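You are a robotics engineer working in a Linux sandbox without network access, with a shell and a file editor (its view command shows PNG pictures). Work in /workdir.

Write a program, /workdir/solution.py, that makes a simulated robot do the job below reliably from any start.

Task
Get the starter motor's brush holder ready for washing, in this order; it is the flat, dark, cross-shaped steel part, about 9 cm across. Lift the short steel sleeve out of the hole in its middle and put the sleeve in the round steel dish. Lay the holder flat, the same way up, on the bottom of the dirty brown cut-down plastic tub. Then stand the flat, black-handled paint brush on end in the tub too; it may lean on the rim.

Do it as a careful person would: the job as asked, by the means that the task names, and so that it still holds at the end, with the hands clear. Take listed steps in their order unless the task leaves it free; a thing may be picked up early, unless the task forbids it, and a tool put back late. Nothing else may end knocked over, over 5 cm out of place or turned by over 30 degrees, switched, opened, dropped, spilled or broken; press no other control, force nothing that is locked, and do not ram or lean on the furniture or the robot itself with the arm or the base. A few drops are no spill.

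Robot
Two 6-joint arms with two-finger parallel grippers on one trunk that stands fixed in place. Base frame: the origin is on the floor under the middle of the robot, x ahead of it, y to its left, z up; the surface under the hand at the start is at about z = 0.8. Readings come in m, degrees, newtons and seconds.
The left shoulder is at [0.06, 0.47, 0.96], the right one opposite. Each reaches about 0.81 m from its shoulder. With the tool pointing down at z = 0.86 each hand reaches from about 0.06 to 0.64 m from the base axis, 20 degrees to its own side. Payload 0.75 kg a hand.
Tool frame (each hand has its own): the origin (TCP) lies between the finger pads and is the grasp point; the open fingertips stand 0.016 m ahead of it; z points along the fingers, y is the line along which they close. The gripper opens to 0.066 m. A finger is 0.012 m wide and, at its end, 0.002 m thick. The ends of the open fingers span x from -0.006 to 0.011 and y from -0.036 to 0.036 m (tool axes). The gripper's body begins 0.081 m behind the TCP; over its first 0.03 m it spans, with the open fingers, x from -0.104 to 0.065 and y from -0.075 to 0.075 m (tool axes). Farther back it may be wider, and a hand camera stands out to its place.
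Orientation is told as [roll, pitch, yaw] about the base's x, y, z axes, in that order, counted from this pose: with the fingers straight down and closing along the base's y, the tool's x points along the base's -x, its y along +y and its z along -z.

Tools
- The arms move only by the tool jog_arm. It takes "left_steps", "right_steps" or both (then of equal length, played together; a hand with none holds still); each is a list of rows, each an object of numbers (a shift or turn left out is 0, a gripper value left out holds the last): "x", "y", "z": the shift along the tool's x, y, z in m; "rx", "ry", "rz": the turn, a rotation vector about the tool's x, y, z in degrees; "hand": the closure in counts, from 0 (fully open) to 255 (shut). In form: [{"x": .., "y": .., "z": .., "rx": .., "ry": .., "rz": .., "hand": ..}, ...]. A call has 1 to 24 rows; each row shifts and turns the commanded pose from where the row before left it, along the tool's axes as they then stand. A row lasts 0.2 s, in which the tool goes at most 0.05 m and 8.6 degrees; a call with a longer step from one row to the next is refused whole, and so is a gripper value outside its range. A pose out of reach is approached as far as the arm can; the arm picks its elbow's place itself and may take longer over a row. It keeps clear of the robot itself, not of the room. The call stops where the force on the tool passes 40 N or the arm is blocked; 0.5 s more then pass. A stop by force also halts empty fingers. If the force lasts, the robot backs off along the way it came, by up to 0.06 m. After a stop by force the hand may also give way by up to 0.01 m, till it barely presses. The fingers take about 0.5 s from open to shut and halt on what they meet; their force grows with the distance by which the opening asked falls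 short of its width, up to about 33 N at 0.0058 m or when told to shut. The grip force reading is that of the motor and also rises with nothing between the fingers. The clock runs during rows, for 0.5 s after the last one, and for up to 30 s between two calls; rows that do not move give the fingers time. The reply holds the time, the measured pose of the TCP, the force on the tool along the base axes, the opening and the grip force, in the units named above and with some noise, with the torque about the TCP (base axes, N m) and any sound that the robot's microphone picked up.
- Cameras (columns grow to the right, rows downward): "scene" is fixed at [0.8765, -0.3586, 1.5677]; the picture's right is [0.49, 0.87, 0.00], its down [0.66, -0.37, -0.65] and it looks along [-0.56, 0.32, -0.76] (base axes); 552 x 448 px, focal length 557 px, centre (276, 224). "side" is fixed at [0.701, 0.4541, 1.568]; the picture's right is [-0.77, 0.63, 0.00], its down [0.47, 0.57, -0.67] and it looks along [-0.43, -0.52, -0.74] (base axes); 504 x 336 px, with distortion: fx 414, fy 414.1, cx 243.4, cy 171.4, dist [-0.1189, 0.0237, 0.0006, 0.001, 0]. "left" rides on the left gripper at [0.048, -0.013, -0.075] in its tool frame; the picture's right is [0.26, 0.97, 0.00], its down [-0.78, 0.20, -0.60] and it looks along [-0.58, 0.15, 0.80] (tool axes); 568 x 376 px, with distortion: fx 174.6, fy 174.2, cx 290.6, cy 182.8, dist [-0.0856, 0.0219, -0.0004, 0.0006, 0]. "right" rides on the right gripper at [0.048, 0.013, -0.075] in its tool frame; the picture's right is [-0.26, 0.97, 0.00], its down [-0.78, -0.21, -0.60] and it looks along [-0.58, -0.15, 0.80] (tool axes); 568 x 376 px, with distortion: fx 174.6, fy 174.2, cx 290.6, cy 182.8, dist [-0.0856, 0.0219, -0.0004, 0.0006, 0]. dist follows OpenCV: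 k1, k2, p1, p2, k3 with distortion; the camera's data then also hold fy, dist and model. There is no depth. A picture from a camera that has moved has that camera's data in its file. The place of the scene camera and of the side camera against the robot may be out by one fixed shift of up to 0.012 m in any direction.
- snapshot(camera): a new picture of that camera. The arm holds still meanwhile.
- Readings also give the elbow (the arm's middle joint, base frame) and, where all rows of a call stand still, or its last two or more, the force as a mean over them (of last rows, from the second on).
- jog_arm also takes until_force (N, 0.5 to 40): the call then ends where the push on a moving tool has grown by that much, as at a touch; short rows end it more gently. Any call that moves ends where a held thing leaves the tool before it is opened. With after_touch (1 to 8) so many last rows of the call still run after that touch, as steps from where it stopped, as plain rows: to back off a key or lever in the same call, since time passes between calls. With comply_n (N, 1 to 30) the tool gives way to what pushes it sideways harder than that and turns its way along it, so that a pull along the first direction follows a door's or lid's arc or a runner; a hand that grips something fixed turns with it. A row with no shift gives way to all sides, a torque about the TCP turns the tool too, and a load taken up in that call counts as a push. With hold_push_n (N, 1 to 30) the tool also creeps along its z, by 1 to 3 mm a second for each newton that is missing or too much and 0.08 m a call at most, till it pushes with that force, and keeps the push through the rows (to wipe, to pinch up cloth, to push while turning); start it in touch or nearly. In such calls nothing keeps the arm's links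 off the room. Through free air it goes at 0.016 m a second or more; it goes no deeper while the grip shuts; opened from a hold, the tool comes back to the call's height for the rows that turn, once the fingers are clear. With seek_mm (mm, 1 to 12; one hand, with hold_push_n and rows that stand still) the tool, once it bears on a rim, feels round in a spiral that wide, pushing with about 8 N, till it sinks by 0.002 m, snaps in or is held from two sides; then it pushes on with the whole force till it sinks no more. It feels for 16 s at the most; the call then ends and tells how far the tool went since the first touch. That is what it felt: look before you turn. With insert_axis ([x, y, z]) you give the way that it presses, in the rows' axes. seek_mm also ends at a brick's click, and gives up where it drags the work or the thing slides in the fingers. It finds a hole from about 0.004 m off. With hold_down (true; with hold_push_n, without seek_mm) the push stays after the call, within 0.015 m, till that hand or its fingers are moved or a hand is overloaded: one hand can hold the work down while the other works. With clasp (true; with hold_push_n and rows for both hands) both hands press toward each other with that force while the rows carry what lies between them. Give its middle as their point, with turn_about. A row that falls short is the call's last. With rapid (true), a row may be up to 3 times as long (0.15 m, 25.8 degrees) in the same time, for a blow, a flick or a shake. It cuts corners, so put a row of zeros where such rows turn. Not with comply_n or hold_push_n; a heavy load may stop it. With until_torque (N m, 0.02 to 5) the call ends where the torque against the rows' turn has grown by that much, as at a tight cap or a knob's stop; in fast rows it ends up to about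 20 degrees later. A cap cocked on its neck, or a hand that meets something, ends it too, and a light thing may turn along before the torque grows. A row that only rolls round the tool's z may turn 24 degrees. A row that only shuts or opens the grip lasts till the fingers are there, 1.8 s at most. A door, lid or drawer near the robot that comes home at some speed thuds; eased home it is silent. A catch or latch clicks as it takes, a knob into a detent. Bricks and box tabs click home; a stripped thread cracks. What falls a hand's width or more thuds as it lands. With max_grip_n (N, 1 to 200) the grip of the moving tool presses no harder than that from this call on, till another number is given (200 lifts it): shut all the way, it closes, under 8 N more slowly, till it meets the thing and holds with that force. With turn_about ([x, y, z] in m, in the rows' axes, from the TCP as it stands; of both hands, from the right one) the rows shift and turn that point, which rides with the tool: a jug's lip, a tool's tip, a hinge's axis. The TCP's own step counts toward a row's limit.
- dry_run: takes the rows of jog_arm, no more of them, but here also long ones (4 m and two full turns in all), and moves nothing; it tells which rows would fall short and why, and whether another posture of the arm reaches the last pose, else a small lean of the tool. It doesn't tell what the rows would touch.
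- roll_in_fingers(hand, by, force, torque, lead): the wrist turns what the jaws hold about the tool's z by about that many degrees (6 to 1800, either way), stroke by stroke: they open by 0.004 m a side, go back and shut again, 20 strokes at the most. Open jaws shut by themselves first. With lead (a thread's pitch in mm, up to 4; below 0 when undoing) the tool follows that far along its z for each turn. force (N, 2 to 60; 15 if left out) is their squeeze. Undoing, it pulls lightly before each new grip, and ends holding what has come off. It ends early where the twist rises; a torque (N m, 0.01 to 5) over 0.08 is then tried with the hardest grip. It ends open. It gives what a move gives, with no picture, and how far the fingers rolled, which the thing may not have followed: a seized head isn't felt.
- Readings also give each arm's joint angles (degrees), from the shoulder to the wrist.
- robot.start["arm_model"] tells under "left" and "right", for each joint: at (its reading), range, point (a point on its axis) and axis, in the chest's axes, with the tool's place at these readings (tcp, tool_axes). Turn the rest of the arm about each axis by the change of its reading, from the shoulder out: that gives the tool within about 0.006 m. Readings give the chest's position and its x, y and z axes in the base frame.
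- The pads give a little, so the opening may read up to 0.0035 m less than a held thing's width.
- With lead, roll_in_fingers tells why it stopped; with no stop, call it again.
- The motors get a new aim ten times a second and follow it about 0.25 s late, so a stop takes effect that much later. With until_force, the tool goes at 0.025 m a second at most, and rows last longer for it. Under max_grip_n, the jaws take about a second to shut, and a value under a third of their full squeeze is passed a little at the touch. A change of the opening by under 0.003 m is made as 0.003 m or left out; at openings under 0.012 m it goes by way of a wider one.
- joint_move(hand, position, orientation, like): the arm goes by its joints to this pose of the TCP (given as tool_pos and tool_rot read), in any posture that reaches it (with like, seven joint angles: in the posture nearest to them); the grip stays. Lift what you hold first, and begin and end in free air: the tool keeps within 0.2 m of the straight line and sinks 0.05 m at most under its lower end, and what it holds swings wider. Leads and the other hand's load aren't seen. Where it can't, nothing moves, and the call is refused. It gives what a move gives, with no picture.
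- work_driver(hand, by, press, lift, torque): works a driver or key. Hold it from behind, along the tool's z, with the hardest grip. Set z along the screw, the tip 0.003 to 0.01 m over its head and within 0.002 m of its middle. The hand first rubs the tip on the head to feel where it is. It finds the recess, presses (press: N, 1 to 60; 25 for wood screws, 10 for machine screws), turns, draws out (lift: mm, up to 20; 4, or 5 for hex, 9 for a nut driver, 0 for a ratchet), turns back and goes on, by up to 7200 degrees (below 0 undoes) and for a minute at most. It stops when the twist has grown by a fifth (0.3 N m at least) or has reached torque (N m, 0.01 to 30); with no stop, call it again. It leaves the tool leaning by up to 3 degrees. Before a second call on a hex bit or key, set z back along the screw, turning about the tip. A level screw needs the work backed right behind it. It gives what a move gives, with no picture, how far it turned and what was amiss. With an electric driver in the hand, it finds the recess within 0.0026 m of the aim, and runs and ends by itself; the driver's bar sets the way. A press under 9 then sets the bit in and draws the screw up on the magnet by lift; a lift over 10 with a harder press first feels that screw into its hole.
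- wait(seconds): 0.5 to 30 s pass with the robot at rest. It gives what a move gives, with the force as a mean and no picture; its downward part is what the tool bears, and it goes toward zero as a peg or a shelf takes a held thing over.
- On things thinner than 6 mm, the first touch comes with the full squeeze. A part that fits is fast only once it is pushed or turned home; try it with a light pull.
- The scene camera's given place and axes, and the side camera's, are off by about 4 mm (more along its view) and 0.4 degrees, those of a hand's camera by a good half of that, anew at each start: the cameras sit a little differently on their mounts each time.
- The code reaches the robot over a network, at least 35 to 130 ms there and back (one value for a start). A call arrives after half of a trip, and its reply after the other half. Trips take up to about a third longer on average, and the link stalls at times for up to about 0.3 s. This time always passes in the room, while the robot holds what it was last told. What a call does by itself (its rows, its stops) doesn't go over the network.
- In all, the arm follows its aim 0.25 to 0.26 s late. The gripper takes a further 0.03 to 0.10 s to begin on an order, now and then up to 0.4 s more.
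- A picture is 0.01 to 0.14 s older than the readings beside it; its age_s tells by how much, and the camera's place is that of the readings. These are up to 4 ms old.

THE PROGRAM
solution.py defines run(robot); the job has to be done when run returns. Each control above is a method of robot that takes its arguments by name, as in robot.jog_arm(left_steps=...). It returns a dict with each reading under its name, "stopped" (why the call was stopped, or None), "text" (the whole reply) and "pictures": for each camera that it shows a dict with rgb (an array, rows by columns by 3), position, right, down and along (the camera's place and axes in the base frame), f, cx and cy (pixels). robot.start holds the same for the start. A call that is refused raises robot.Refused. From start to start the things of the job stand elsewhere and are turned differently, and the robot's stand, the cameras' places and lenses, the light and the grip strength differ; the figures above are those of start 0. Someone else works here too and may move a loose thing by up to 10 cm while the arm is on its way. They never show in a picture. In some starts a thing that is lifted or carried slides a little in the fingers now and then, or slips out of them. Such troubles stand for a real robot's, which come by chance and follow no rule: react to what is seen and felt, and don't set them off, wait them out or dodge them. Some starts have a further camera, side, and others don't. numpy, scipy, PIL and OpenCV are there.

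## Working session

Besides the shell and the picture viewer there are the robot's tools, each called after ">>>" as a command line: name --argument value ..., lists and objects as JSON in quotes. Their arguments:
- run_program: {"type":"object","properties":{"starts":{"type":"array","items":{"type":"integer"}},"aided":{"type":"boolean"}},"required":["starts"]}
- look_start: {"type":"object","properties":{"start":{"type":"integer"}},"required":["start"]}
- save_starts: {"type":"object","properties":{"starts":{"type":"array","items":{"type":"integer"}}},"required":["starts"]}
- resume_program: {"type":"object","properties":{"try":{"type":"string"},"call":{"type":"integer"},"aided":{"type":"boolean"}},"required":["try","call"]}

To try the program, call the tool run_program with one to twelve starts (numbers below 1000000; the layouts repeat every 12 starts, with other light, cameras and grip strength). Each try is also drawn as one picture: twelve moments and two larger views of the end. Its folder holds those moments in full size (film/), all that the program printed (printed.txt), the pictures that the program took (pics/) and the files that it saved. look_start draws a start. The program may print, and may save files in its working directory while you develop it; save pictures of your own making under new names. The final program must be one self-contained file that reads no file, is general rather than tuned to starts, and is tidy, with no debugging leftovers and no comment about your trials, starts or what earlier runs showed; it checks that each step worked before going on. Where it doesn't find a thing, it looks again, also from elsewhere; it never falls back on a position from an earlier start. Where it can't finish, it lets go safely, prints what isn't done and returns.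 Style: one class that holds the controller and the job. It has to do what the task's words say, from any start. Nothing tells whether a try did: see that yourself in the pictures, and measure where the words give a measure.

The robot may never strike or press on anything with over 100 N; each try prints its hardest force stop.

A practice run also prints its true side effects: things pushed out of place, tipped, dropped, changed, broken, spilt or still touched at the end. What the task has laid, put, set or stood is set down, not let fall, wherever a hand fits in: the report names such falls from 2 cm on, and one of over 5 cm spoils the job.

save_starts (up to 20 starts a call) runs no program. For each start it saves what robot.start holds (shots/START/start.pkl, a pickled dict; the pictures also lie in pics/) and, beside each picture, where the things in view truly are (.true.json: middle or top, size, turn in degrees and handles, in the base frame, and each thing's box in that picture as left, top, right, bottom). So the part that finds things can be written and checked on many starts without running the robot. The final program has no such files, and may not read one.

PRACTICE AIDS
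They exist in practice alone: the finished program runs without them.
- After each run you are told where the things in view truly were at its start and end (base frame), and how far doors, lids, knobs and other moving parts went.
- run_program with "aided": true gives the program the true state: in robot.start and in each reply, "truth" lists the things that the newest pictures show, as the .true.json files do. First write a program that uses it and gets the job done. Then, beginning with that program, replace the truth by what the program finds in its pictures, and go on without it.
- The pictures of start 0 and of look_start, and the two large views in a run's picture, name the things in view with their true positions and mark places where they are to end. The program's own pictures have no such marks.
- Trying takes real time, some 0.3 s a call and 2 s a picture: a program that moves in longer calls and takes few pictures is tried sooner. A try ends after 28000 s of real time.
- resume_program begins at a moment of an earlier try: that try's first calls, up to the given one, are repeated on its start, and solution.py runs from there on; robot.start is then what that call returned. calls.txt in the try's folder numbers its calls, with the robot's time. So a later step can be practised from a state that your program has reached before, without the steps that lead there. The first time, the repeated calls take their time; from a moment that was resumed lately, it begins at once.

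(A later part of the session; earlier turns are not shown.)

>>> run_program --starts '[172,173,180,179]' --aided true

```text
start 172: the program ran to its end; ended at 648 s after 296 calls; force stops 0; side effects: none; picture: runs/058_start172/film.png
truly, at the start (base frame, m): keeper sleeve middle [0.41, 0.0, 0.809], turned -90.0 degrees; dish top [0.383, 0.245, 0.814], turned 50.0 degrees; brush holder middle [0.41, 0.0, 0.806], turned -90.0 degrees; wash tub top [0.55, 0.02, 0.804], turned -90.0 degrees; paint brush middle [0.496, -0.145, 0.806], turned -24.0 degrees; cut-down tub middle [0.55, 0.02, 0.837], turned -90.0 degrees; steel parts dish middle [0.383, 0.245, 0.821], turned 50.0 degrees
truly, at the end (base frame, m): keeper sleeve middle [0.385, 0.24, 0.823], turned -58.0 degrees; dish top [0.383, 0.245, 0.814], turned 50.0 degrees; brush holder middle [0.563, 0.018, 0.81], turned -123.0 degrees; wash tub top [0.55, 0.02, 0.804], turned -90.0 degrees; paint brush middle [0.506, -0.01, 0.885], turned 24.0 degrees; cut-down tub middle [0.55, 0.02, 0.837], turned -90.0 degrees; steel parts dish middle [0.383, 0.245, 0.821], turned 50.0 degrees
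truly, parts that move: centre plate turns from 0 (shut) to 360 (open) degrees: 0 at the start, 0 to 0 on the way, 0 at the end; shift fork turns from 0 (shut) to 22 (open) degrees: -0 at the start, -0 to -0 on the way, -0 at the end; drive pinion slides from 0 (shut) to 15 (open) mm: -0 at the start, -0 to -0 on the way, -0 at the end; tester switch turns from -18 (shut) to 18 (open) degrees: -17.9 at the start, -17.9 to -17.9 on the way, -17.9 at the end; spring coil slides from 0 (shut) to 5 (open) mm: 0 at the start, 0 to 0 on the way, 0 at the end; spray trigger turns from 0 (shut) to 16 (open) degrees: -0 at the start, -0 to -0 on the way, -0 at the end; growler switch turns from -18 (shut) to 18 (open) degrees: -17.9 at the start, -17.9 to -17.9 on the way, -17.9 at the end
Setback: the holder has been moved.
Setback: test.
Setback: the brush was not found.
Setback: the brush was not found.
Setback: the brush was not found.
Setback: the brush was not found.
Setback: the brush was not found.
Setback: the brush was not found.
Setback: the brush was not found.
Not done: the brush is not in its place in the tub.

start 173: the program ran to its end; ended at 396 s after 186 calls; force stops 0; side effects: none; picture: runs/058_start173/film.png
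truly, at the start (base frame, m): keeper sleeve middle [0.36, -0.1, 0.809], turned -90.0 degrees; dish top [0.352, 0.123, 0.814], turned -78.0 degrees; brush holder middle [0.36, -0.1, 0.806], turned -90.0 degrees; wash tub top [0.5, -0.08, 0.804], turned -90.0 degrees; paint brush middle [0.441, -0.352, 0.806], turned 62.0 degrees; cut-down tub middle [0.5, -0.08, 0.837], turned -90.0 degrees; steel parts dish middle [0.352, 0.123, 0.821], turned -78.0 degrees; scrap of emery cloth middle [0.612, -0.265, 0.806], its own corners [[0.596, -0.222, 0.805], [0.592, -0.307, 0.807], [0.629, -0.308, 0.806], [0.632, -0.224, 0.807]], 94% lying open; taped carton middle [0.655, -0.037, 0.818], turned -89.0 degrees
truly, at the end (base frame, m): keeper sleeve middle [0.352, 0.122, 0.823], turned -79.0 degrees; dish top [0.352, 0.123, 0.814], turned -78.0 degrees; brush holder middle [0.512, -0.049, 0.81], turned -69.0 degrees; wash tub top [0.502, -0.056, 0.804], turned -84.0 degrees; paint brush middle [0.484, -0.101, 0.901], turned 66.0 degrees; cut-down tub middle [0.502, -0.056, 0.837], turned -84.0 degrees; steel parts dish middle [0.352, 0.123, 0.821], turned -78.0 degrees; tester switch middle [0.618, 0.432, 0.824], turned to -17.9 degrees (shut -18.0, open 18.0); carbon brush middle [0.628, -0.358, 0.811], turned -80.0 degrees; scrap of emery cloth middle [0.612, -0.265, 0.806], its own corners [[0.596, -0.222, 0.805], [0.592, -0.307, 0.807], [0.629, -0.308, 0.806], [0.632, -0.224, 0.807]], 94% lying open; carbon brush middle [0.64, -0.322, 0.811], turned 10.0 degrees
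truly, parts that move: centre plate turns from 0 (shut) to 360 (open) degrees: 0 at the start, 0 to 0 on the way, 0 at the end; shift fork turns from 0 (shut) to 22 (open) degrees: -0 at the start, -0 to -0 on the way, -0 at the end; drive pinion slides from 0 (shut) to 15 (open) mm: -0 at the start, -0 to -0 on the way, -0 at the end; tester switch turns from -18 (shut) to 18 (open) degrees: -17.9 at the start, -17.9 to -17.9 on the way, -17.9 at the end; spring coil slides from 0 (shut) to 5 (open) mm: 0 at the start, 0 to 0 on the way, 0 at the end; growler switch turns from -18 (shut) to 18 (open) degrees: -17.9 at the start, -17.9 to -17.9 on the way, -17.9 at the end
Setback: test.
Setback: the brush is not where it was.
Setback: the brush is not where it was.
Setback: the brush was not found.
Setback: the brush has to be taken in another grasp.

start 180: the program ran to its end; ended at 266 s after 132 calls; force stops 0; side effects: none; picture: runs/058_start180/film.png
truly, at the start (base frame, m): keeper sleeve middle [0.41, -0.05, 0.809], turned -90.0 degrees; dish top [0.421, 0.183, 0.814], turned -64.0 degrees; brush holder middle [0.41, -0.05, 0.806], turned -90.0 degrees; wash tub top [0.55, -0.03, 0.804], turned -90.0 degrees; paint brush middle [0.438, -0.294, 0.806], turned -6.0 degrees; cut-down tub middle [0.55, -0.03, 0.837], turned -90.0 degrees; steel parts dish middle [0.421, 0.183, 0.821], turned -64.0 degrees; scrap of emery cloth middle [0.662, -0.215, 0.806], its own corners [[0.646, -0.172, 0.805], [0.642, -0.257, 0.807], [0.679, -0.258, 0.806], [0.682, -0.174, 0.807]], 94% lying open; carbon brush middle [0.678, -0.308, 0.811], turned -80.0 degrees; carbon brush middle [0.69, -0.272, 0.811], turned 10.0 degrees; starter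 armature middle [0.741, -0.11, 0.834], turned -131.0 degrees; solenoid plunger middle [0.722, -0.205, 0.813], turned -80.0 degrees
truly, at the end (base frame, m): keeper sleeve middle [0.421, 0.179, 0.823], turned -60.0 degrees; dish top [0.421, 0.183, 0.814], turned -64.0 degrees; brush holder middle [0.559, -0.02, 0.81], turned -69.0 degrees; wash tub top [0.549, -0.031, 0.804], turned -89.0 degrees; paint brush middle [0.529, -0.076, 0.9], turned 66.0 degrees; cut-down tub middle [0.549, -0.031, 0.837], turned -89.0 degrees; steel parts dish middle [0.421, 0.183, 0.821], turned -64.0 degrees
truly, parts that move: centre plate turns from 0 (shut) to 360 (open) degrees: 0 at the start, 0 to 0 on the way, 0 at the end; shift fork turns from 0 (shut) to 22 (open) degrees: -0 at the start, -0 to -0 on the way, -0 at the end; drive pinion slides from 0 (shut) to 15 (open) mm: -0 at the start, -0 to -0 on the way, -0 at the end; tester switch turns from -18 (shut) to 18 (open) degrees: -17.9 at the start, -17.9 to -17.9 on the way, -17.9 at the end; spring coil slides from 0 (shut) to 5 (open) mm: 0 at the start, 0 to 0 on the way, 0 at the end
Setback: test.
Setback: the brush has to be taken in another grasp.

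start 179: the program ran to its end; ended at 631 s after 280 calls; force stops 0; side effects: none; picture: runs/058_start179/film.png
truly, at the start (base frame, m): keeper sleeve middle [0.41, 0.0, 0.809], turned -90.0 degrees; dish top [0.345, 0.269, 0.814], turned 178.0 degrees; brush holder middle [0.41, 0.0, 0.806], turned -90.0 degrees; paint brush middle [0.386, -0.168, 0.806], turned -56.0 degrees; cut-down tub middle [0.55, 0.02, 0.837], turned -90.0 degrees; steel parts dish middle [0.345, 0.269, 0.821], turned 178.0 degrees
truly, at the end (base frame, m): keeper sleeve middle [0.345, 0.267, 0.823], turned -82.0 degrees; dish top [0.345, 0.269, 0.814], turned 178.0 degrees; paint brush middle [0.502, 0.001, 0.881], turned 8.0 degrees; cut-down tub middle [0.55, 0.015, 0.837], turned -90.0 degrees; steel parts dish middle [0.345, 0.269, 0.821], turned 178.0 degrees
truly, parts that move: centre plate turns from 0 (shut) to 360 (open) degrees: 0 at the start, 0 to 0 on the way, 0 at the end; shift fork turns from 0 (shut) to 22 (open) degrees: -0 at the start, -0 to -0 on the way, -0 at the end; drive pinion slides from 0 (shut) to 15 (open) mm: -0 at the start, -0 to -0 on the way, -0 at the end; tester switch turns from -18 (shut) to 18 (open) degrees: -17.9 at the start, -17.9 to -17.9 on the way, -17.9 at the end; spring coil slides from 0 (shut) to 5 (open) mm: 0 at the start, 0 to 0 on the way, 0 at the end; spray trigger turns from 0 (shut) to 16 (open) degrees: -0 at the start, -0 to -0 on the way, -0 at the end; growler switch turns from -18 (shut) to 18 (open) degrees: -17.9 at the start, -17.9 to -17.9 on the way, -17.9 at the end
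Setback: test.
Setback: the fingers missed the brush.
Setback: the brush was not found.
Setback: the brush was not found.
Setback: the brush was not found.
Setback: the brush was not found.
Setback: the brush was not found.
Setback: the brush was not found.
Not done: the brush is not in its place in the tub.
```

```bash
cd /workdir && for s in 172 179; do echo == $s; awk '/LET FALL/{f=1} f' runs/058_start$s/log.txt | grep -vE "swing|find (brush|tub) rall" | cut -c1-190 | head -48; done; echo; sed -n '/PLAN sleeve/,/SETBACK/p' runs/057_start175/log.txt | cut -c1-200 | head -24
```

```text
== 172
LET FALL
SETBACK test
ATTEMPT brush
 75 straight r t138 at [ 450.  -34. 1027.] err [-0.9 -0.7 -1.8] [-0.   0.3  0.1] q [  58.   18.  110. -135.   41.  146.] F [1.2, 1.1, -10.1] w 0.04 
 77 look right
      find tub r0.03 1.71 [549.4  28.6 812.4] yaw -0.5 slope 2.5 next [0.94, 0.8] 0.1s
   STANDING lean 12.6 q 0.91 centre [-42.4 -23.2 106.5]
 80 look left
      find tub r0.03 1.55 [543.6  26.7 794.7] yaw -0.5 slope 1.3 next [1.03, 0.94] 0.1s
   STANDING lean 37.8 q 1.53 centre [-45.6 -26.4  83.4]
 83 look right
      find tub r0.03 1.57 [548.1  14.8 801.2] yaw -0.5 slope 1.4 next [1.0, 1.0] 0.1s
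   STANDING lean 47.1 q 0.95 centre [ 25.7 -45.   81.1]
   PLACED brush False
 85 look right
 87 look scene
 88 look right
 89 look left
 90 look side
 92 look right
 94 look right
 96 look right
 98 look right
100 look right
103 look left
105 look left
107 look left
SETBACK the brush was not found
ATTEMPT brush
109 look left
      find tub r0.03 1.50 [545.   25.1 793.6] yaw -0.5 slope 1.1 next [1.18, 1.0] 0.1s
   STANDING lean 49.2 q 1.60 centre [-45.5 -30.7  81.5]
111 look left
      find tub r0.03 1.59 [549.9  27.5 802.7] yaw -0.6 slope 3.0 next [0.93, 0.89] 0.1s
   STANDING lean 44.8 q 1.33 centre [-47.1 -28.5  83.8]
114 look right
      find tub r0.03 1.84 [553.8  23.3 808.7] yaw -0.6 slope 2.5 next [0.98, 0.89] 0.1s
   STANDING lean 34.9 q 0.91 centre [-40.   45.2 101.5]
   PLACED brush False
116 look right
118 look scene
119 look right
120 look left
121 look side
123 look right
125 look right
127 look right
129 look right
== 179
LET FALL
SETBACK test
ATTEMPT brush
         TRUE brush [0.504, 0.006, 0.883] yaw 1.0 tilt 129 z [0.802, 0.965]
 71 straight r t135 at [ 447.  -12. 1024.] err [-0.8  0.9 -2. ] [-0.   0.4  0.2] q [  64.   25.  101. -121.   52.  136.] F [0.3, 1.0, -9.8] w 0.0399 
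 74 look left
      find tub r0.03 1.61 [542.1  22.9 796.7] yaw -0.2 slope 2.5 next [0.78, 0.78] 0.1s
   STANDING lean 52.1 q 0.89 centre [-30.4 -17.2  67.5]
 77 look right
      find tub r0.03 1.65 [539.9   3.1 788.7] yaw -0.2 slope 3.2 next [0.87, 0.71] 0.1s
   STANDING lean 48.5 q 0.90 centre [-39.4   0.1  69.5]
 80 look left
      find tub r0.03 1.53 [559.4  17.1 820.6] yaw -0.2 slope 3.5 next [1.17, 1.04] 0.1s
   STANDING lean 37.2 q 1.60 centre [-47.  -8.  83.]
   PLACED brush False
PLAN brush left side 0 tilt 48 flip 0 pick 2.69 place inf
 82 look left
      find brush r0.03 1.49 [494.3   5.7 898.7] yaw -10.6 slope 66.4 next [] 0.1s
 83 straight l t171 at [504.  47. 975.] err [0.8 0.1 2.8] [-0.1 -0.1  0.1] q [35. 49. 30. 25. 87. 62.] F [-10.2, 7.9, -1.7] w 0.0397 
 84 look left
      find brush r0.03 1.31 [491.8   2.6 891.8] yaw -8.0 slope 66.0 next [] 0.1s
      find brush r0.14 1.24 [491.8   2.2 890.8] yaw -8.0 slope 66.0 next [0.99, 0.94] 0.4s
 85 straight l t174 at [491.  20. 939.] err [ 2.8 -1.   2.9] [ 0.3 -0.6  0.1] q [38. 50. 35. 23. 80. 64.] F [-0.9, 1.3, 5.0] w 0.0397 
 86 look left
      find brush r0.03 1.17 [491.    5.6 899.5] yaw -6.4 slope 65.8 next [] 0.1s
      find brush r0.14 1.12 [492.4   3.9 893.8] yaw -7.1 slope 66.1 next [1.04, 0.89] 0.4s
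 87 straight l t178 at [472.   7. 933.] err [ 2.8 -1.4  0. ] [ 0.3 -0.4  0.1] q [41. 48. 39. 22. 78. 66.] F [28.0, -22.1, 5.3] w 0.0397 
         TRUE brush [0.502, 0.001, 0.881] yaw 8.0 tilt 135 z [0.806, 0.955]
 89 grip 0.000 l t181 at [473.   6. 938.] err [ 1.  -0.2  4.5] [ 0.2 -0.4  0.1] q [41. 48. 38. 22. 78. 66.] F [-14.2, 12.6, -6.8] w 0.0 
 91 grip 0.008 l t185 at [474.   6. 946.] err [ 0.5 -0.6  8.1] [ 0.3 -0.1  0.2] q [41. 48. 37. 22. 80. 66.] F [-2.9, 3.3, 0.4] w 0.008 
SETBACK the fingers missed the brush
ATTEMPT brush
 92 straight l t187 at [ 473.    6. 1025.] err [-0.7  0.4  5. ] [ 4.4 -1.3 -0. ] q [41. 47. 25. 22. 87. 71.] F [1.2, -1.6, -4.2] w 0.008 
 94 look left
      find tub r0.03 1.61 [559.7  16.9 820.4] yaw -0.2 slope 3.6 next [1.11, 0.97] 0.1s
   STANDING lean 47.4 q 1.28 centre [-49.7 -15.2  77.7]
 96 look left
      find tub r0.03 1.66 [541.2  23.1 797.8] yaw -0.3 slope 2.7 next [0.83, 0.79] 0.1s
   STANDING lean 55.3 q 1.04 centre [-38.2  -7.9  67.3]
 99 look right
      find tub r0.03 1.62 [546.    2.2 790.8] yaw -0.3 slope 2.5 next [1.14, 0.76] 0.1s
   STANDING lean 54.2 q 0.94 centre [ 18.4 -30.4  65.5]
   PLACED brush False
101 look right
103 look scene
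104 look right
105 look left
106 look side

PLAN sleeve left side 270 tilt 28 flip 0 pick 0.21 place 0.01
  1 swing    r t14 at [ 282. -401. 1029.] err [ 1.7 -0.7 -0.6] [-0.4 -0.1 -0.1] q [ 17. -23. 116.   0.  87.   2.] F [10.2, 4.5, 5.5] w 0.0659 
  2 swing    l t18 at [ 354. -105.  891.] err [-0.5 -0.   1.2] [0.1 0.1 0.1] q [ 58.  48.  49.  16.  60. -37.] F [-13.2, 20.8, -0.6] w 0.0459 
  3 look left
      find holder r0.03 1.83 [364.3 -96.4 793.2] yaw -94.4 slope 5.6 next [] 0.1s
  4 straight l t20 at [361. -98. 835.] err [0.3 0.7 2.5] [-0.2  0.2  0.3] q [ 59.  51.  53.  13.  54. -43.] F [0.4, 1.6, 4.7] w 0.0459 
  5 look left
      find holder r0.03 1.82 [357.7 -99.  792.9] yaw -95.0 slope 5.7 next [] 0.1s
  6 straight l t22 at [ 356. -101.  817.] err [ 0.4 -0.6  0.7] [-0.1 -0.2 -0.1] q [ 59.  52.  54.  14.  51. -44.] F [2.9, -3.5, 4.9] w 0.0459 
  7 look left
      find holder r0.03 1.75 [ 355.6 -100.7  793.3] yaw -95.3 slope 5.6 next [] 0.1s
         TRUE holder [0.361, -0.102, 0.806] yaw -90.0 tilt 0 z [0.8, 0.813]
  8 straight l t25 at [ 357. -103.  808.] err [ 2.1 -2.   7.1] [-0.6 -0.7 -0.2] q [ 59.  53.  55.  14.  50. -44.] F [2.0, -2.7, 8.7] w 0.0459 
 10 grip 0.000 l t29 at [ 360. -107.  817.] err [ 2.6 -3.8  8.3] [-0.3 -0.3  0.3] q [ 59.  53.  53.  14.  51. -44.] F [-6.4, 11.5, 0.0] w 0.0 
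 12 grip 0.008 l t32 at [ 362. -110.  824.] err [ 2.4 -2.6  7.4] [-0.5 -0.1  0.3] q [ 59.  53.  52.  14.  52. -44.] F [-0.6, 1.8, 1.7] w 0.0081 
SETBACK the fingers missed the sleeve
PLAN sleeve right side 0 tilt 28 flip 0 pick 0.01 place 0.35
 16 swing    l t44 at [ 279.  400. 1027.] err [-0.7  0.2 -2.9] [ 0.7 -0.  -0.2] q [ 17. -24. 117.   1.  87.   2.] F [10.1, -4.5, 2.6] w 0.0659 
 17 swing    r t48 at [ 373. -100.  890.] err [0.5 2.2 0.2] [-0.1 -0.3 -0. ] q [ 60.  22.  95. -32.  55.  81.] F [-4.6, -10.4, 1.9] w 0.0459 
 18 look right
      find holder r0.03 1.88 [ 353.2 -100.7  797.8] yaw -2.4 slope 3.1 next [] 0.1s
 19 straight r t50 at [ 355. -102.  837.] err [-0.   0.1 -1. ] [ 0.2 -0.2 -0. ] q [ 61.  24. 102. -32.  45.  85.] F [0.6, 2.3, 5.2] w 0.0459 
 20 look right
      find holder r0.03 1.82 [ 356.2 -103.9  797.9] yaw -2.8 slope 3.3 next [] 0.1s
```

```bash
cd /workdir && grep -B3 -A60 "LET FALL" runs/058_start173/log.txt | grep -vE "swing|find (brush|tub) rall" | cut -c1-190 | head -44
```

```text
         TRUE brush [0.448, -0.066, 0.883] yaw -7.0 tilt 136 z [0.81, 0.957]
 70 grip 0.040 r t137 at [435. -63. 935.] err [0.7 1.3 0.4] [-0.3  0.1  0.1] q [ 70.  41.  89. -93.  79. 132.] F [-2.4, -3.7, -2.1] w 0.0402 
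 71 straight r t140 at [378. -53. 942.] err [1.7 0.7 2.6] [-0.6 -0.7 -0.1] q [ 77.  39.  92. -90.  84. 132.] F [4.4, 17.2, -9.0] w 0.0402 
LET FALL
SETBACK test
ATTEMPT brush
 72 straight r t142 at [ 378.  -51. 1028.] err [0.2 1.3 2.5] [-0.3 -0.2  0.4] q [ 77.  30.  89. -89.  84. 121.] F [1.5, -0.6, -8.1] w 0.0402 
 74 look right
      find tub r0.03 1.56 [489.9 -62.6 799.4] yaw -0.2 slope 1.9 next [0.91, 0.88] 0.1s
   STANDING lean 16.1 q 0.82 centre [-22.6  42.7 105.1]
 76 look right
      find tub r0.03 1.61 [505.4 -71.1 813.7] yaw -0.4 slope 3.7 next [1.14, 0.83] 0.1s
   STANDING lean 17.4 q 0.82 centre [-28.5 -43.1 103.5]
 78 look right
      find tub r0.03 1.60 [512.4 -75.9 813.5] yaw -0.4 slope 3.0 next [1.17, 1.14] 0.1s
   STANDING lean 53.7 q 1.22 centre [-52.7  16.8  80.4]
   PLACED brush False
PLAN brush right side 0 tilt 48 flip 0 pick 3.59 place inf
 80 look right
      find brush r0.03 1.40 [440.8 -54.8 885.7] yaw -2.1 slope 34.9 next [] 0.1s
 81 straight r t164 at [425. -61. 972.] err [0.8 0.6 3. ] [-0.6 -0.5  0. ] q [51. 30. 61. -9. 76. 59.] F [17.1, 20.1, 4.8] w 0.0402 
 82 look right
      find brush r0.03 1.15 [434.8 -55.  887.6] yaw -3.8 slope 34.9 next [1.1] 0.1s
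      find brush r0.14 1.12 [434.4 -55.4 888.3] yaw -1.4 slope 35.0 next [1.0, 0.97] 0.4s
 83 straight r t167 at [418. -55. 935.] err [1.4 1.1 3.3] [-0.5 -0.4 -0. ] q [ 52.  32.  66. -10.  71.  62.] F [3.1, 2.8, 6.4] w 0.0402 
 84 look right
      find brush r0.03 0.93 [465.1 -28.4 868.8] yaw 13.4 slope 34.9 next [0.89, 0.85] 0.1s
      find brush r0.14 0.92 [441.5 -90.6 877.6] yaw -33.4 slope 34.9 next [0.91, 0.88] 0.4s
SETBACK the brush is not where it was
ATTEMPT brush
 86 look right
      find tub r0.03 1.66 [489.5 -63.5 801.3] yaw -0.3 slope 1.8 next [0.69, 0.66] 0.1s
   STANDING lean 15.6 q 0.90 centre [-36.1 -26.1 106.7]
 88 look right
      find tub r0.03 1.58 [515.8 -81.1 811.2] yaw -0.4 slope 2.1 next [1.18, 1.17] 0.1s
   STANDING lean 45.6 q 1.23 centre [-51.6  13.2  83.6]
 91 look left
      find tub r0.03 1.58 [494.8 -67.5 795.7] yaw -0.4 slope 1.4 next [0.79, 0.7] 0.1s
   STANDING lean 58.0 q 1.21 centre [-45.1  16.   75.1]
   PLACED brush False
PLAN brush right side 0 tilt 48 flip 0 pick 0.73 place inf
 94 look right
      find brush r0.03 1.20 [443.7 -57.2 878.7] yaw -2.8 slope 33.3 next [] 0.1s
      find brush r0.14 1.24 [443.7 -57.2 878.5] yaw -2.8 slope 33.3 next [0.93, 0.87] 0.4s
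```

```bash
cd /workdir; ls; wc -l src/*; cat dev/build.sh; ls dev
```

```text
dev
pics
runs
shots
solution.py
src
start0
  164 src/00_head.py
   12 src/10_init.py
  163 src/20_arm.py
  212 src/30_vision.py
  118 src/40_plan.py
  146 src/50_find.py
  363 src/60_job.py
 1178 total
#!/bin/bash
# build.sh [dev [experiment file]]
cd /workdir; cat src/*.py > dev/core.py; if [ -n "$1" ]; then cat dev/core.py dev/dbg.py $2 > solution.py; else cp dev/core.py solution.py; fi
an1.py
an2.py
base.py
build.sh
clear.py
clear2.py
core.py
crop.py
dbg.py
e1.py
e10.py
e11.py
e12.py
e13.py
e14.py
e15.py
e16.py
e17.py
e2.py
e3.py
e4.py
e5.py
e6.py
e7.py
e8.py
e9.py
fb.sh
fing.py
fitb.py
fitb2.py
fitf.py
fith.py
gr.sh
kin.py
lg.sh
lst.py
mnt.py
mont.py
probe.py
rv.py
scal.py
seat.py
sm.sh
t_140.py
t_144.py
t_172.py
t_172b.py
t_acr.py
t_cal.py
t_dr.py
t_drag.py
t_drift.py
t_end.py
t_end2.py
t_first.py
t_floor.py
t_foot.py
t_fz.py
t_hand.py
t_hand2.py
t_hand3.py
t_hand4.py
t_hts.py
t_in.py
t_in2.py
t_in3.py
t_lag.py
t_lag2.py
t_lag3.py
t_lean.py
t_lean2.py
t_lie.py
t_over.py
t_pitch.py
t_pl2.py
t_plan.py
t_q.py
t_rel.py
t_rise.py
t_scene.py
t_seat2.py
t_seat3.py
t_seat4.py
t_seatavg.py
t_seatset.py
t_seatview.py
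t_share.py
t_short.py
t_stand.py
t_steps.py
t_survey.py
t_top.py
t_track.py
t_up.py
t_vis.py
ts1.py
ts2.py
vis.py
zm.py
```

```bash
cd /workdir; cat src/00_head.py src/10_init.py src/20_arm.py
```

```text
"""Get a starter motor's brush holder ready for washing.

The sleeve goes from the holder into the steel dish, the holder into the tub, and the paint
brush is stood in the tub after it. Things are found by matching their edges: roughly in the
fixed cameras, then exactly in the camera of the hand that is about to touch them, which
cancels the error of that arm's readings. Poses are 4 x 4 matrices in the base frame, lengths
are in metres and angles in degrees. A hand's pose is that of the point between its finger tips.
"""
from collections import namedtuple
from itertools import chain, product
from types import SimpleNamespace

import cv2
import numpy as np
from scipy import ndimage
from scipy.spatial import distance
from scipy.spatial.transform import Rotation

TABLE = 0.8
BENCH = (0.20, 0.72, -0.52, 0.46)       # x and y range in which things are looked for
SIDE = {"left": -1, "right": 1}
JOINTS = [0, 1, 3, 4, 5, 6]             # the readings that belong to real joints
TIPS = np.array([0.0035, 0.0, 0.016])   # the finger tips in the tool frame
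OPEN = 0.066
STRETCH = 0.599                         # the farthest that a wrist is taken from its shoulder
BEARABLE = 1.6                          # the most strain that a plan may have
DETOUR = 4.0                            # the strain that is worth setting a thing down to take it anew
HOPELESS = 14.0                         # the strain from which nothing is tried
SURE, LIKELY = 1.35, 1.1                # the quality of a fit that finds a thing, and that follows it
LEANING = 20                            # from this slope on, a thing does not lie flat
STEEPEST = 35                           # the most that the brush may lean
SLIDE = 7                               # the turn of the brush in the fingers that calls for a new plan
ATTEMPTS = 8
# How far friction and weight leave each joint from its aim, when its angle grows and when it shrinks,
# and how much that changes for each metre that the wrist is held out.
LAG = np.array([[-0.2, -1.15, -0.45, -0.1, -0.1, -0.3], [0.0, -0.4, 0.3, 0.3, 0.4, 0.1]])
SAG = np.array([[0, 1.45, 0, 0, 0, 0], [0, 4.6, 0, 0, 0, 0]])

SLEEVE = SimpleNamespace(radius=0.015, wall=0.0026, height=0.018)
HOLDER = SimpleNamespace(outer=0.0368, half=0.0086, wall=0.0016, height=0.0128, plate=0.033, hole=0.0155)
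TUB = SimpleNamespace(radius=0.0555, height=0.074, floor=0.004, floor_radius=0.051)
DISH = SimpleNamespace(radius=0.0745, height=0.042, floor=0.0138, floor_radius=0.0626)
CUPS = {"tub": TUB, "dish": DISH}
BRUSH = SimpleNamespace(length=0.197, width=0.042, thickness=0.013)
FOOT_LIMIT = np.sqrt(TUB.floor_radius ** 2 - BRUSH.width ** 2 / 4)    # how far out the brush fits on the tub's floor
RIM_LIMIT = 0.0495                      # and how far out at its rim
GRIP_OUT = 0.045                        # and how far out its grip is when it leans well
YAWS = {"sleeve": [0], "holder": range(-45, 45, 5), "upturned holder": range(-45, 45, 5),
        "tub": [0], "dish": [0], "brush": range(0, 360, 3)}


def shift(x=0.0, y=0.0, z=0.0):
    pose = np.eye(4)
    pose[:3, 3] = x, y, z
    return pose


def turn(axes, *angles):
    """Turns about the named axes, each about the axis as the turns before left it."""
    pose = np.eye(4)
    pose[:3, :3] = Rotation.from_euler(axes.upper(), np.squeeze(angles), degrees=True).as_matrix()
    return pose


def nudge(step):
    """The pose for a shift and a rotation vector."""
    pose = shift(*step[:3])
    pose[:3, :3] = Rotation.from_rotvec(step[3:], degrees=True).as_matrix()
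    return pose


def between(first, second):
    """The shift and rotation vector from one pose to another, in the first one's axes."""
    change = np.linalg.inv(first) @ second
    return np.r_[change[:3, 3], Rotation.from_matrix(change[:3, :3]).as_rotvec(degrees=True)]


def apply(pose, points):
    return np.asarray(points) @ pose[:3, :3].T + pose[:3, 3]


def bearing(vector):
    return np.degrees(np.arctan2(vector[1], vector[0]))


def wrap(angle):
    return (angle + 180) % 360 - 180


def slope(pose):
    """How far a pose's z axis is from upright."""
    return np.degrees(np.arccos(np.clip(pose[2, 2], -1, 1)))


def level(pose, height=0.0):
    """The pose made upright, at a height over the table."""
    return shift(*pose[:2, 3], TABLE + height) @ turn("z", bearing(pose[:2, 0]))


def apart(first, second):
    """The level distance between two poses."""
    return np.hypot(*(first[:2, 3] - second[:2, 3]))


def pointing(tilt, roll=0):
    """A hand that points down, with its fingers swung toward +x by tilt and rolled about themselves."""
    return turn("yz", 180 - tilt, roll)


def standing(out, height, lean, face=0):
    """The brush with its foot in the tub, so far out along x and up from the floor, leaning toward +x."""
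    return shift(out, 0, TUB.floor + height) @ turn("yzy", lean, face, 90) @ np.linalg.inv(FOOT)


def grid(xs, ys, zs):
    return np.stack(np.meshgrid(xs, ys, zs), -1).reshape(-1, 3)


def line(start, end, count, width=0.0):
    """Samples of an edge, as rows of point, direction and width (above 0 for a bright strip)."""
    start, end = np.array(start, float), np.array(end, float)
    along = (end - start) / np.linalg.norm(end - start)
    return np.array([np.r_[point, along, width] for point in np.linspace(start, end, count)])


def ring(radius, height, count, width=0.0):
    angles = np.linspace(0, 2 * np.pi, count, endpoint=False)
    return np.array([[radius * np.cos(a), radius * np.sin(a), height, -np.sin(a), np.cos(a), 0, width]
                     for a in angles])


def placed(pose, edges):
    return np.c_[apply(pose, edges[:, :3]), edges[:, 3:6] @ pose[:3, :3].T, edges[:, 6]]


# The end of the bristles and the place where the handle is gripped, seen from the brush.
FOOT = shift(BRUSH.length / 2, 0, BRUSH.thickness / 2)
GRIP = shift(-0.04, 0, 0.006)

# The upturned holder on the end of one arm, so far past upright that it tips over onto its plate.
TIPPING = shift(-HOLDER.outer) @ turn("y", 110) @ shift(-HOLDER.outer, 0, -HOLDER.height)

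# Points that enclose each thing.
OUTLINES = {
    "sleeve": grid((-0.015, 0.015), (-0.015, 0.015), (0, SLEEVE.height)),
    "holder": grid((-0.037, 0, 0.037), (-0.037, 0, 0.037), 0),
    "upturned holder": grid((-0.037, 0, 0.037), (-0.037, 0, 0.037), (0, HOLDER.height)),
    "brush": grid(np.linspace(-0.0985, 0.0985, 12), (-0.021, 0.021), 0.0065),
    "tub": ring(TUB.radius, TUB.height, 16)[:, :3],
    "dish": ring(DISH.radius, DISH.height, 16)[:, :3],
}


# A step puts the thing name into the cup goal: by one of its grasps, along one of its ways, which place follows.
# It is checked from an outlook (height of the point looked at, elevation, distance) by find and is_right.
Step = namedtuple("Step", "name goal grasps ways place outlook find is_right")


class Setback(Exception):
    """An attempt at a step went wrong, and another may be made."""


class WashJob:
    """Controls both arms and does the job."""

    def __init__(self, robot):
        self.robot = robot
        self.reading = robot.start
        self.shapes = self.make_shapes()
        self.arms = {name: self.make_arm(name) for name in SIDE}
        self.cameras = list(robot.start["pictures"])
        self.places = {}        # the pose in which each thing was last seen
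        self.lost = {"dish", "tub", "holder", "brush"}      # the things that have to be looked for
        self.bench = []         # points at which things were seen to lie on the bench
        self.load = None        # what a hand holds, and how
        self.inside = {}        # the pose of each thing that was seen in a cup, seen from that cup

    # ---------------------------------------------------------------- arms

    def call(self, control, **arguments):
        try:
            return control(**arguments)
        except self.robot.Refused as refusal:
            raise Setback(f"a call was refused: {refusal}") from refusal

    def make_arm(self, name):
        """An arm's measures and limits, the aim of its joints and the mount of its camera."""
        start = self.robot.start
        model = start["arm_model"][name]
        shoulder, elbow, wrist = (np.array(model["point"][i]) for i in (1, 3, 5))
        upper = np.linalg.norm(elbow - shoulder)
        arm = SimpleNamespace(
            name=name, side=SIDE[name], shoulder=shoulder + start["chest position"], upper=upper,
            crank=np.degrees(np.arccos((elbow - shoulder)[2] / upper)) - model["at"][1],
            fore=np.linalg.norm(wrist - elbow),
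            to_tips=TIPS + [0, 0, np.linalg.norm(model["tcp"] - wrist)],
            limits=np.array(model["range"])[JOINTS], lag=LAG.copy(), parked=False)
        arm.aim = self.joints(arm)
        arm.given_mount = np.linalg.inv(self.hand(arm)) @ self.camera_pose(start["pictures"][name])
        arm.mount = arm.given_mount.copy()
        arm.points = self.hand_points(arm)
        return arm

    def hand(self, arm):
        """The hand's pose as it is read."""
        roll, pitch, yaw = self.reading[f"{arm.name}_tool_rot"]
        return shift(*self.reading[f"{arm.name}_tool_pos"]) @ turn("zyx", yaw, pitch, roll) \
            @ turn("y", 180) @ shift(*TIPS)

    def joints(self, arm):
        return np.array(self.reading[f"{arm.name}_joint angles"], float)[JOINTS]

    def width(self, arm):
        return self.reading[f"{arm.name}_width"]

    @staticmethod
    def forward(arm, q):
        """The hand pose for these joint angles."""
        waist = shift(*arm.shoulder) @ turn("z", arm.side * q[0])
        elbow = waist @ turn("y", q[1] + arm.crank) @ shift(z=arm.upper) @ turn("y", q[2] - arm.crank)
        return elbow @ shift(z=arm.fore) @ turn("zyz", arm.side * q[3], q[4], arm.side * q[5]) \
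            @ shift(*arm.to_tips)

    @staticmethod
    def inverse(arm, pose):
        """The joint angles for a hand pose, elbow up; beyond its reach the arm is stretched."""
        wrist = apply(pose, -arm.to_tips) - arm.shoulder
        cosine = (wrist @ wrist - arm.upper ** 2 - arm.fore ** 2) / (2 * arm.upper * arm.fore)
        bend = np.arccos(np.clip(cosine, -1, 1))
        upper = np.arctan2(np.hypot(*wrist[:2]), wrist[2]) \
            - np.arctan2(arm.fore * np.sin(bend), arm.upper + arm.fore * np.cos(bend))
        upper, bend = np.degrees([upper, bend])
        rest = turn("zy", bearing(wrist), upper + bend).T @ pose
        return np.array([arm.side * bearing(wrist), upper - arm.crank, bend + arm.crank,
                         arm.side * bearing(rest[:2, 2]), slope(rest),
                         arm.side * bearing([-rest[2, 0], rest[2, 1]])])

    @staticmethod
    def stretch(arm, pose):
        """How far the wrist is from the shoulder at a hand pose."""
        return np.linalg.norm(apply(pose, -arm.to_tips) - arm.shoulder)

    def within_reach(self, arm, pose):
        """The pose, leaned about the finger tips as far as the arm needs to get there."""
        for _ in range(50):
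            if self.stretch(arm, pose) <= STRETCH:
                break
            axis = np.cross(arm.to_tips, apply(np.linalg.inv(pose), arm.shoulder))
            pose = pose @ nudge(np.r_[0, 0, 0, -0.5 * axis / np.linalg.norm(axis)])
        return pose

    def drive(self, arm, path, opening=None, touching=False, **options):
        """Lead the joints along a path, each aimed ahead by what its friction holds it back."""
        before = self.joints(arm)
        path = np.unwrap(np.vstack([before, path]), period=360, axis=0)
        path = np.clip(path, arm.limits[:, 0] + 1, arm.limits[:, 1] - 1)
        way, aims = np.zeros(6), []
        for index in range(1, len(path)):
            ahead = path[min(index + 1, len(path) - 1)] - path[index - 1]
            way = np.where(np.abs(ahead) > 0.06, np.sign(ahead), way)
            wrist = apply(self.forward(arm, path[index]), -arm.to_tips) - arm.shoulder
            lags = arm.lag + SAG * np.hypot(*wrist[:2])
            lag = lags.mean(0) + way * (lags[0] - lags[1]) / 2
            aims += [path[index] - lag] if aims else [before - lag, path[index] - lag]
        self.send(arm, aims + aims[-1:], opening, **options)
        if not touching and arm.aim[2] > 40:        # a nearly straight arm tells little about its friction
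            after = self.joints(arm)
            moved = ((after - before) * way > 0.15) & (np.abs(after - path[-1]) < 2)
            arm.lag += 0.3 * (after - arm.aim - lags) * (moved & (way == [[1], [-1]]))
            arm.lag = np.clip(arm.lag, LAG - 0.8, LAG + 0.8)

    def send(self, arm, aims, opening=None, **options):
        """Turn joint aims into rows of jog_arm and play them."""
        rows, last = [], self.forward(arm, arm.aim) @ shift(*-TIPS)
        for aim in aims:
            goal = self.forward(arm, aim) @ shift(*-TIPS)
            step = between(last, goal)
            count = int(max(np.linalg.norm(step[:3]) / 0.048, np.linalg.norm(step[3:]) / 8.4)) + 1
            for left in range(count, 0, -1):
                step = between(last, goal) / left
                rows.append(dict(zip(("x", "y", "z", "rx", "ry", "rz"), map(float, step))))
                last = last @ nudge(step)
        if opening is not None:
            rows[0]["hand"] = float(np.clip(255 * (1 - opening / OPEN), 0, 255))
        arm.aim, arm.parked = np.array(aims[-1]), False
        for first in range(0, len(rows), 24):
            self.reading = self.call(self.robot.jog_arm, **{f"{arm.name}_steps": rows[first:first + 24]}, **options)
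            if self.reading["stopped"]:
                arm.aim = self.joints(arm)
                raise Setback(f"the {arm.name} arm was stopped: {self.reading['stopped']}")

    def fingers(self, arm, opening, **options):
        """Stop pressing on whatever the hand touches, then move the fingers."""
        self.drive(arm, [self.joints(arm)], touching=True)
        self.send(arm, [arm.aim] * 7, opening, **options)

    def straight(self, arm, goal, pace=0.02, **options):
        """Move the hand along a straight line, by pace in each row."""
        start = self.forward(arm, self.joints(arm))
        step = between(start, self.within_reach(arm, goal))
        count = int(max(np.linalg.norm(step[:3]) / pace, np.linalg.norm(step[3:]) / 5)) + 1
        path = [self.inverse(arm, start @ nudge(step * k / count)) for k in range(1, count + 1)]
        self.drive(arm, path, **options)

    def swing(self, arm, goal, pace=0.03, **options):
        """Move the hand with all joints turning evenly, raised wherever it would pass too low."""
        start, end = self.joints(arm), self.inverse(arm, self.within_reach(arm, goal))
        poses = [self.forward(arm, q) for q in np.linspace(start, end, 7)]
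        steps = np.array([between(a, b) for a, b in zip(poses, poses[1:])])
        count = int(6 * max(np.linalg.norm(steps[:, :3], axis=1).max() / pace,
                            np.linalg.norm(steps[:, 3:], axis=1).max() / 7.5)) + 1
        path = np.linspace(start, end, count + 1)
        for q in path[:-1]:
            for _ in range(40):
                if self.headroom(arm, self.forward(arm, q)) >= 0:
                    break
                q[1] -= 0.4
        self.drive(arm, path, **options)

    def rise(self, arm):
        """Lift the hand straight up till it is free to swing."""
        for _ in range(3):
            hand = self.hand(arm)
            lack = -self.headroom(arm, hand)
            if lack > 0.003:
                self.straight(arm, shift(z=lack + 0.004) @ hand, pace=0.01, touching=True)

    def park(self, arm):
        """Take a hand out of the way of the other one and of the fixed cameras."""
        if not arm.parked:
            self.swing(arm, shift(0.28, -0.40 * arm.side, 1.03) @ turn("z", 15 * arm.side) @ pointing(0), pace=0.04)
            arm.parked = True

    def bring(self, arm, goal, **options):
        """Swing one hand to a pose, with the other one out of its way."""
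        for other in self.arms.values():
            if other is not arm:
                self.park(other)
        self.swing(arm, goal, **options)
```

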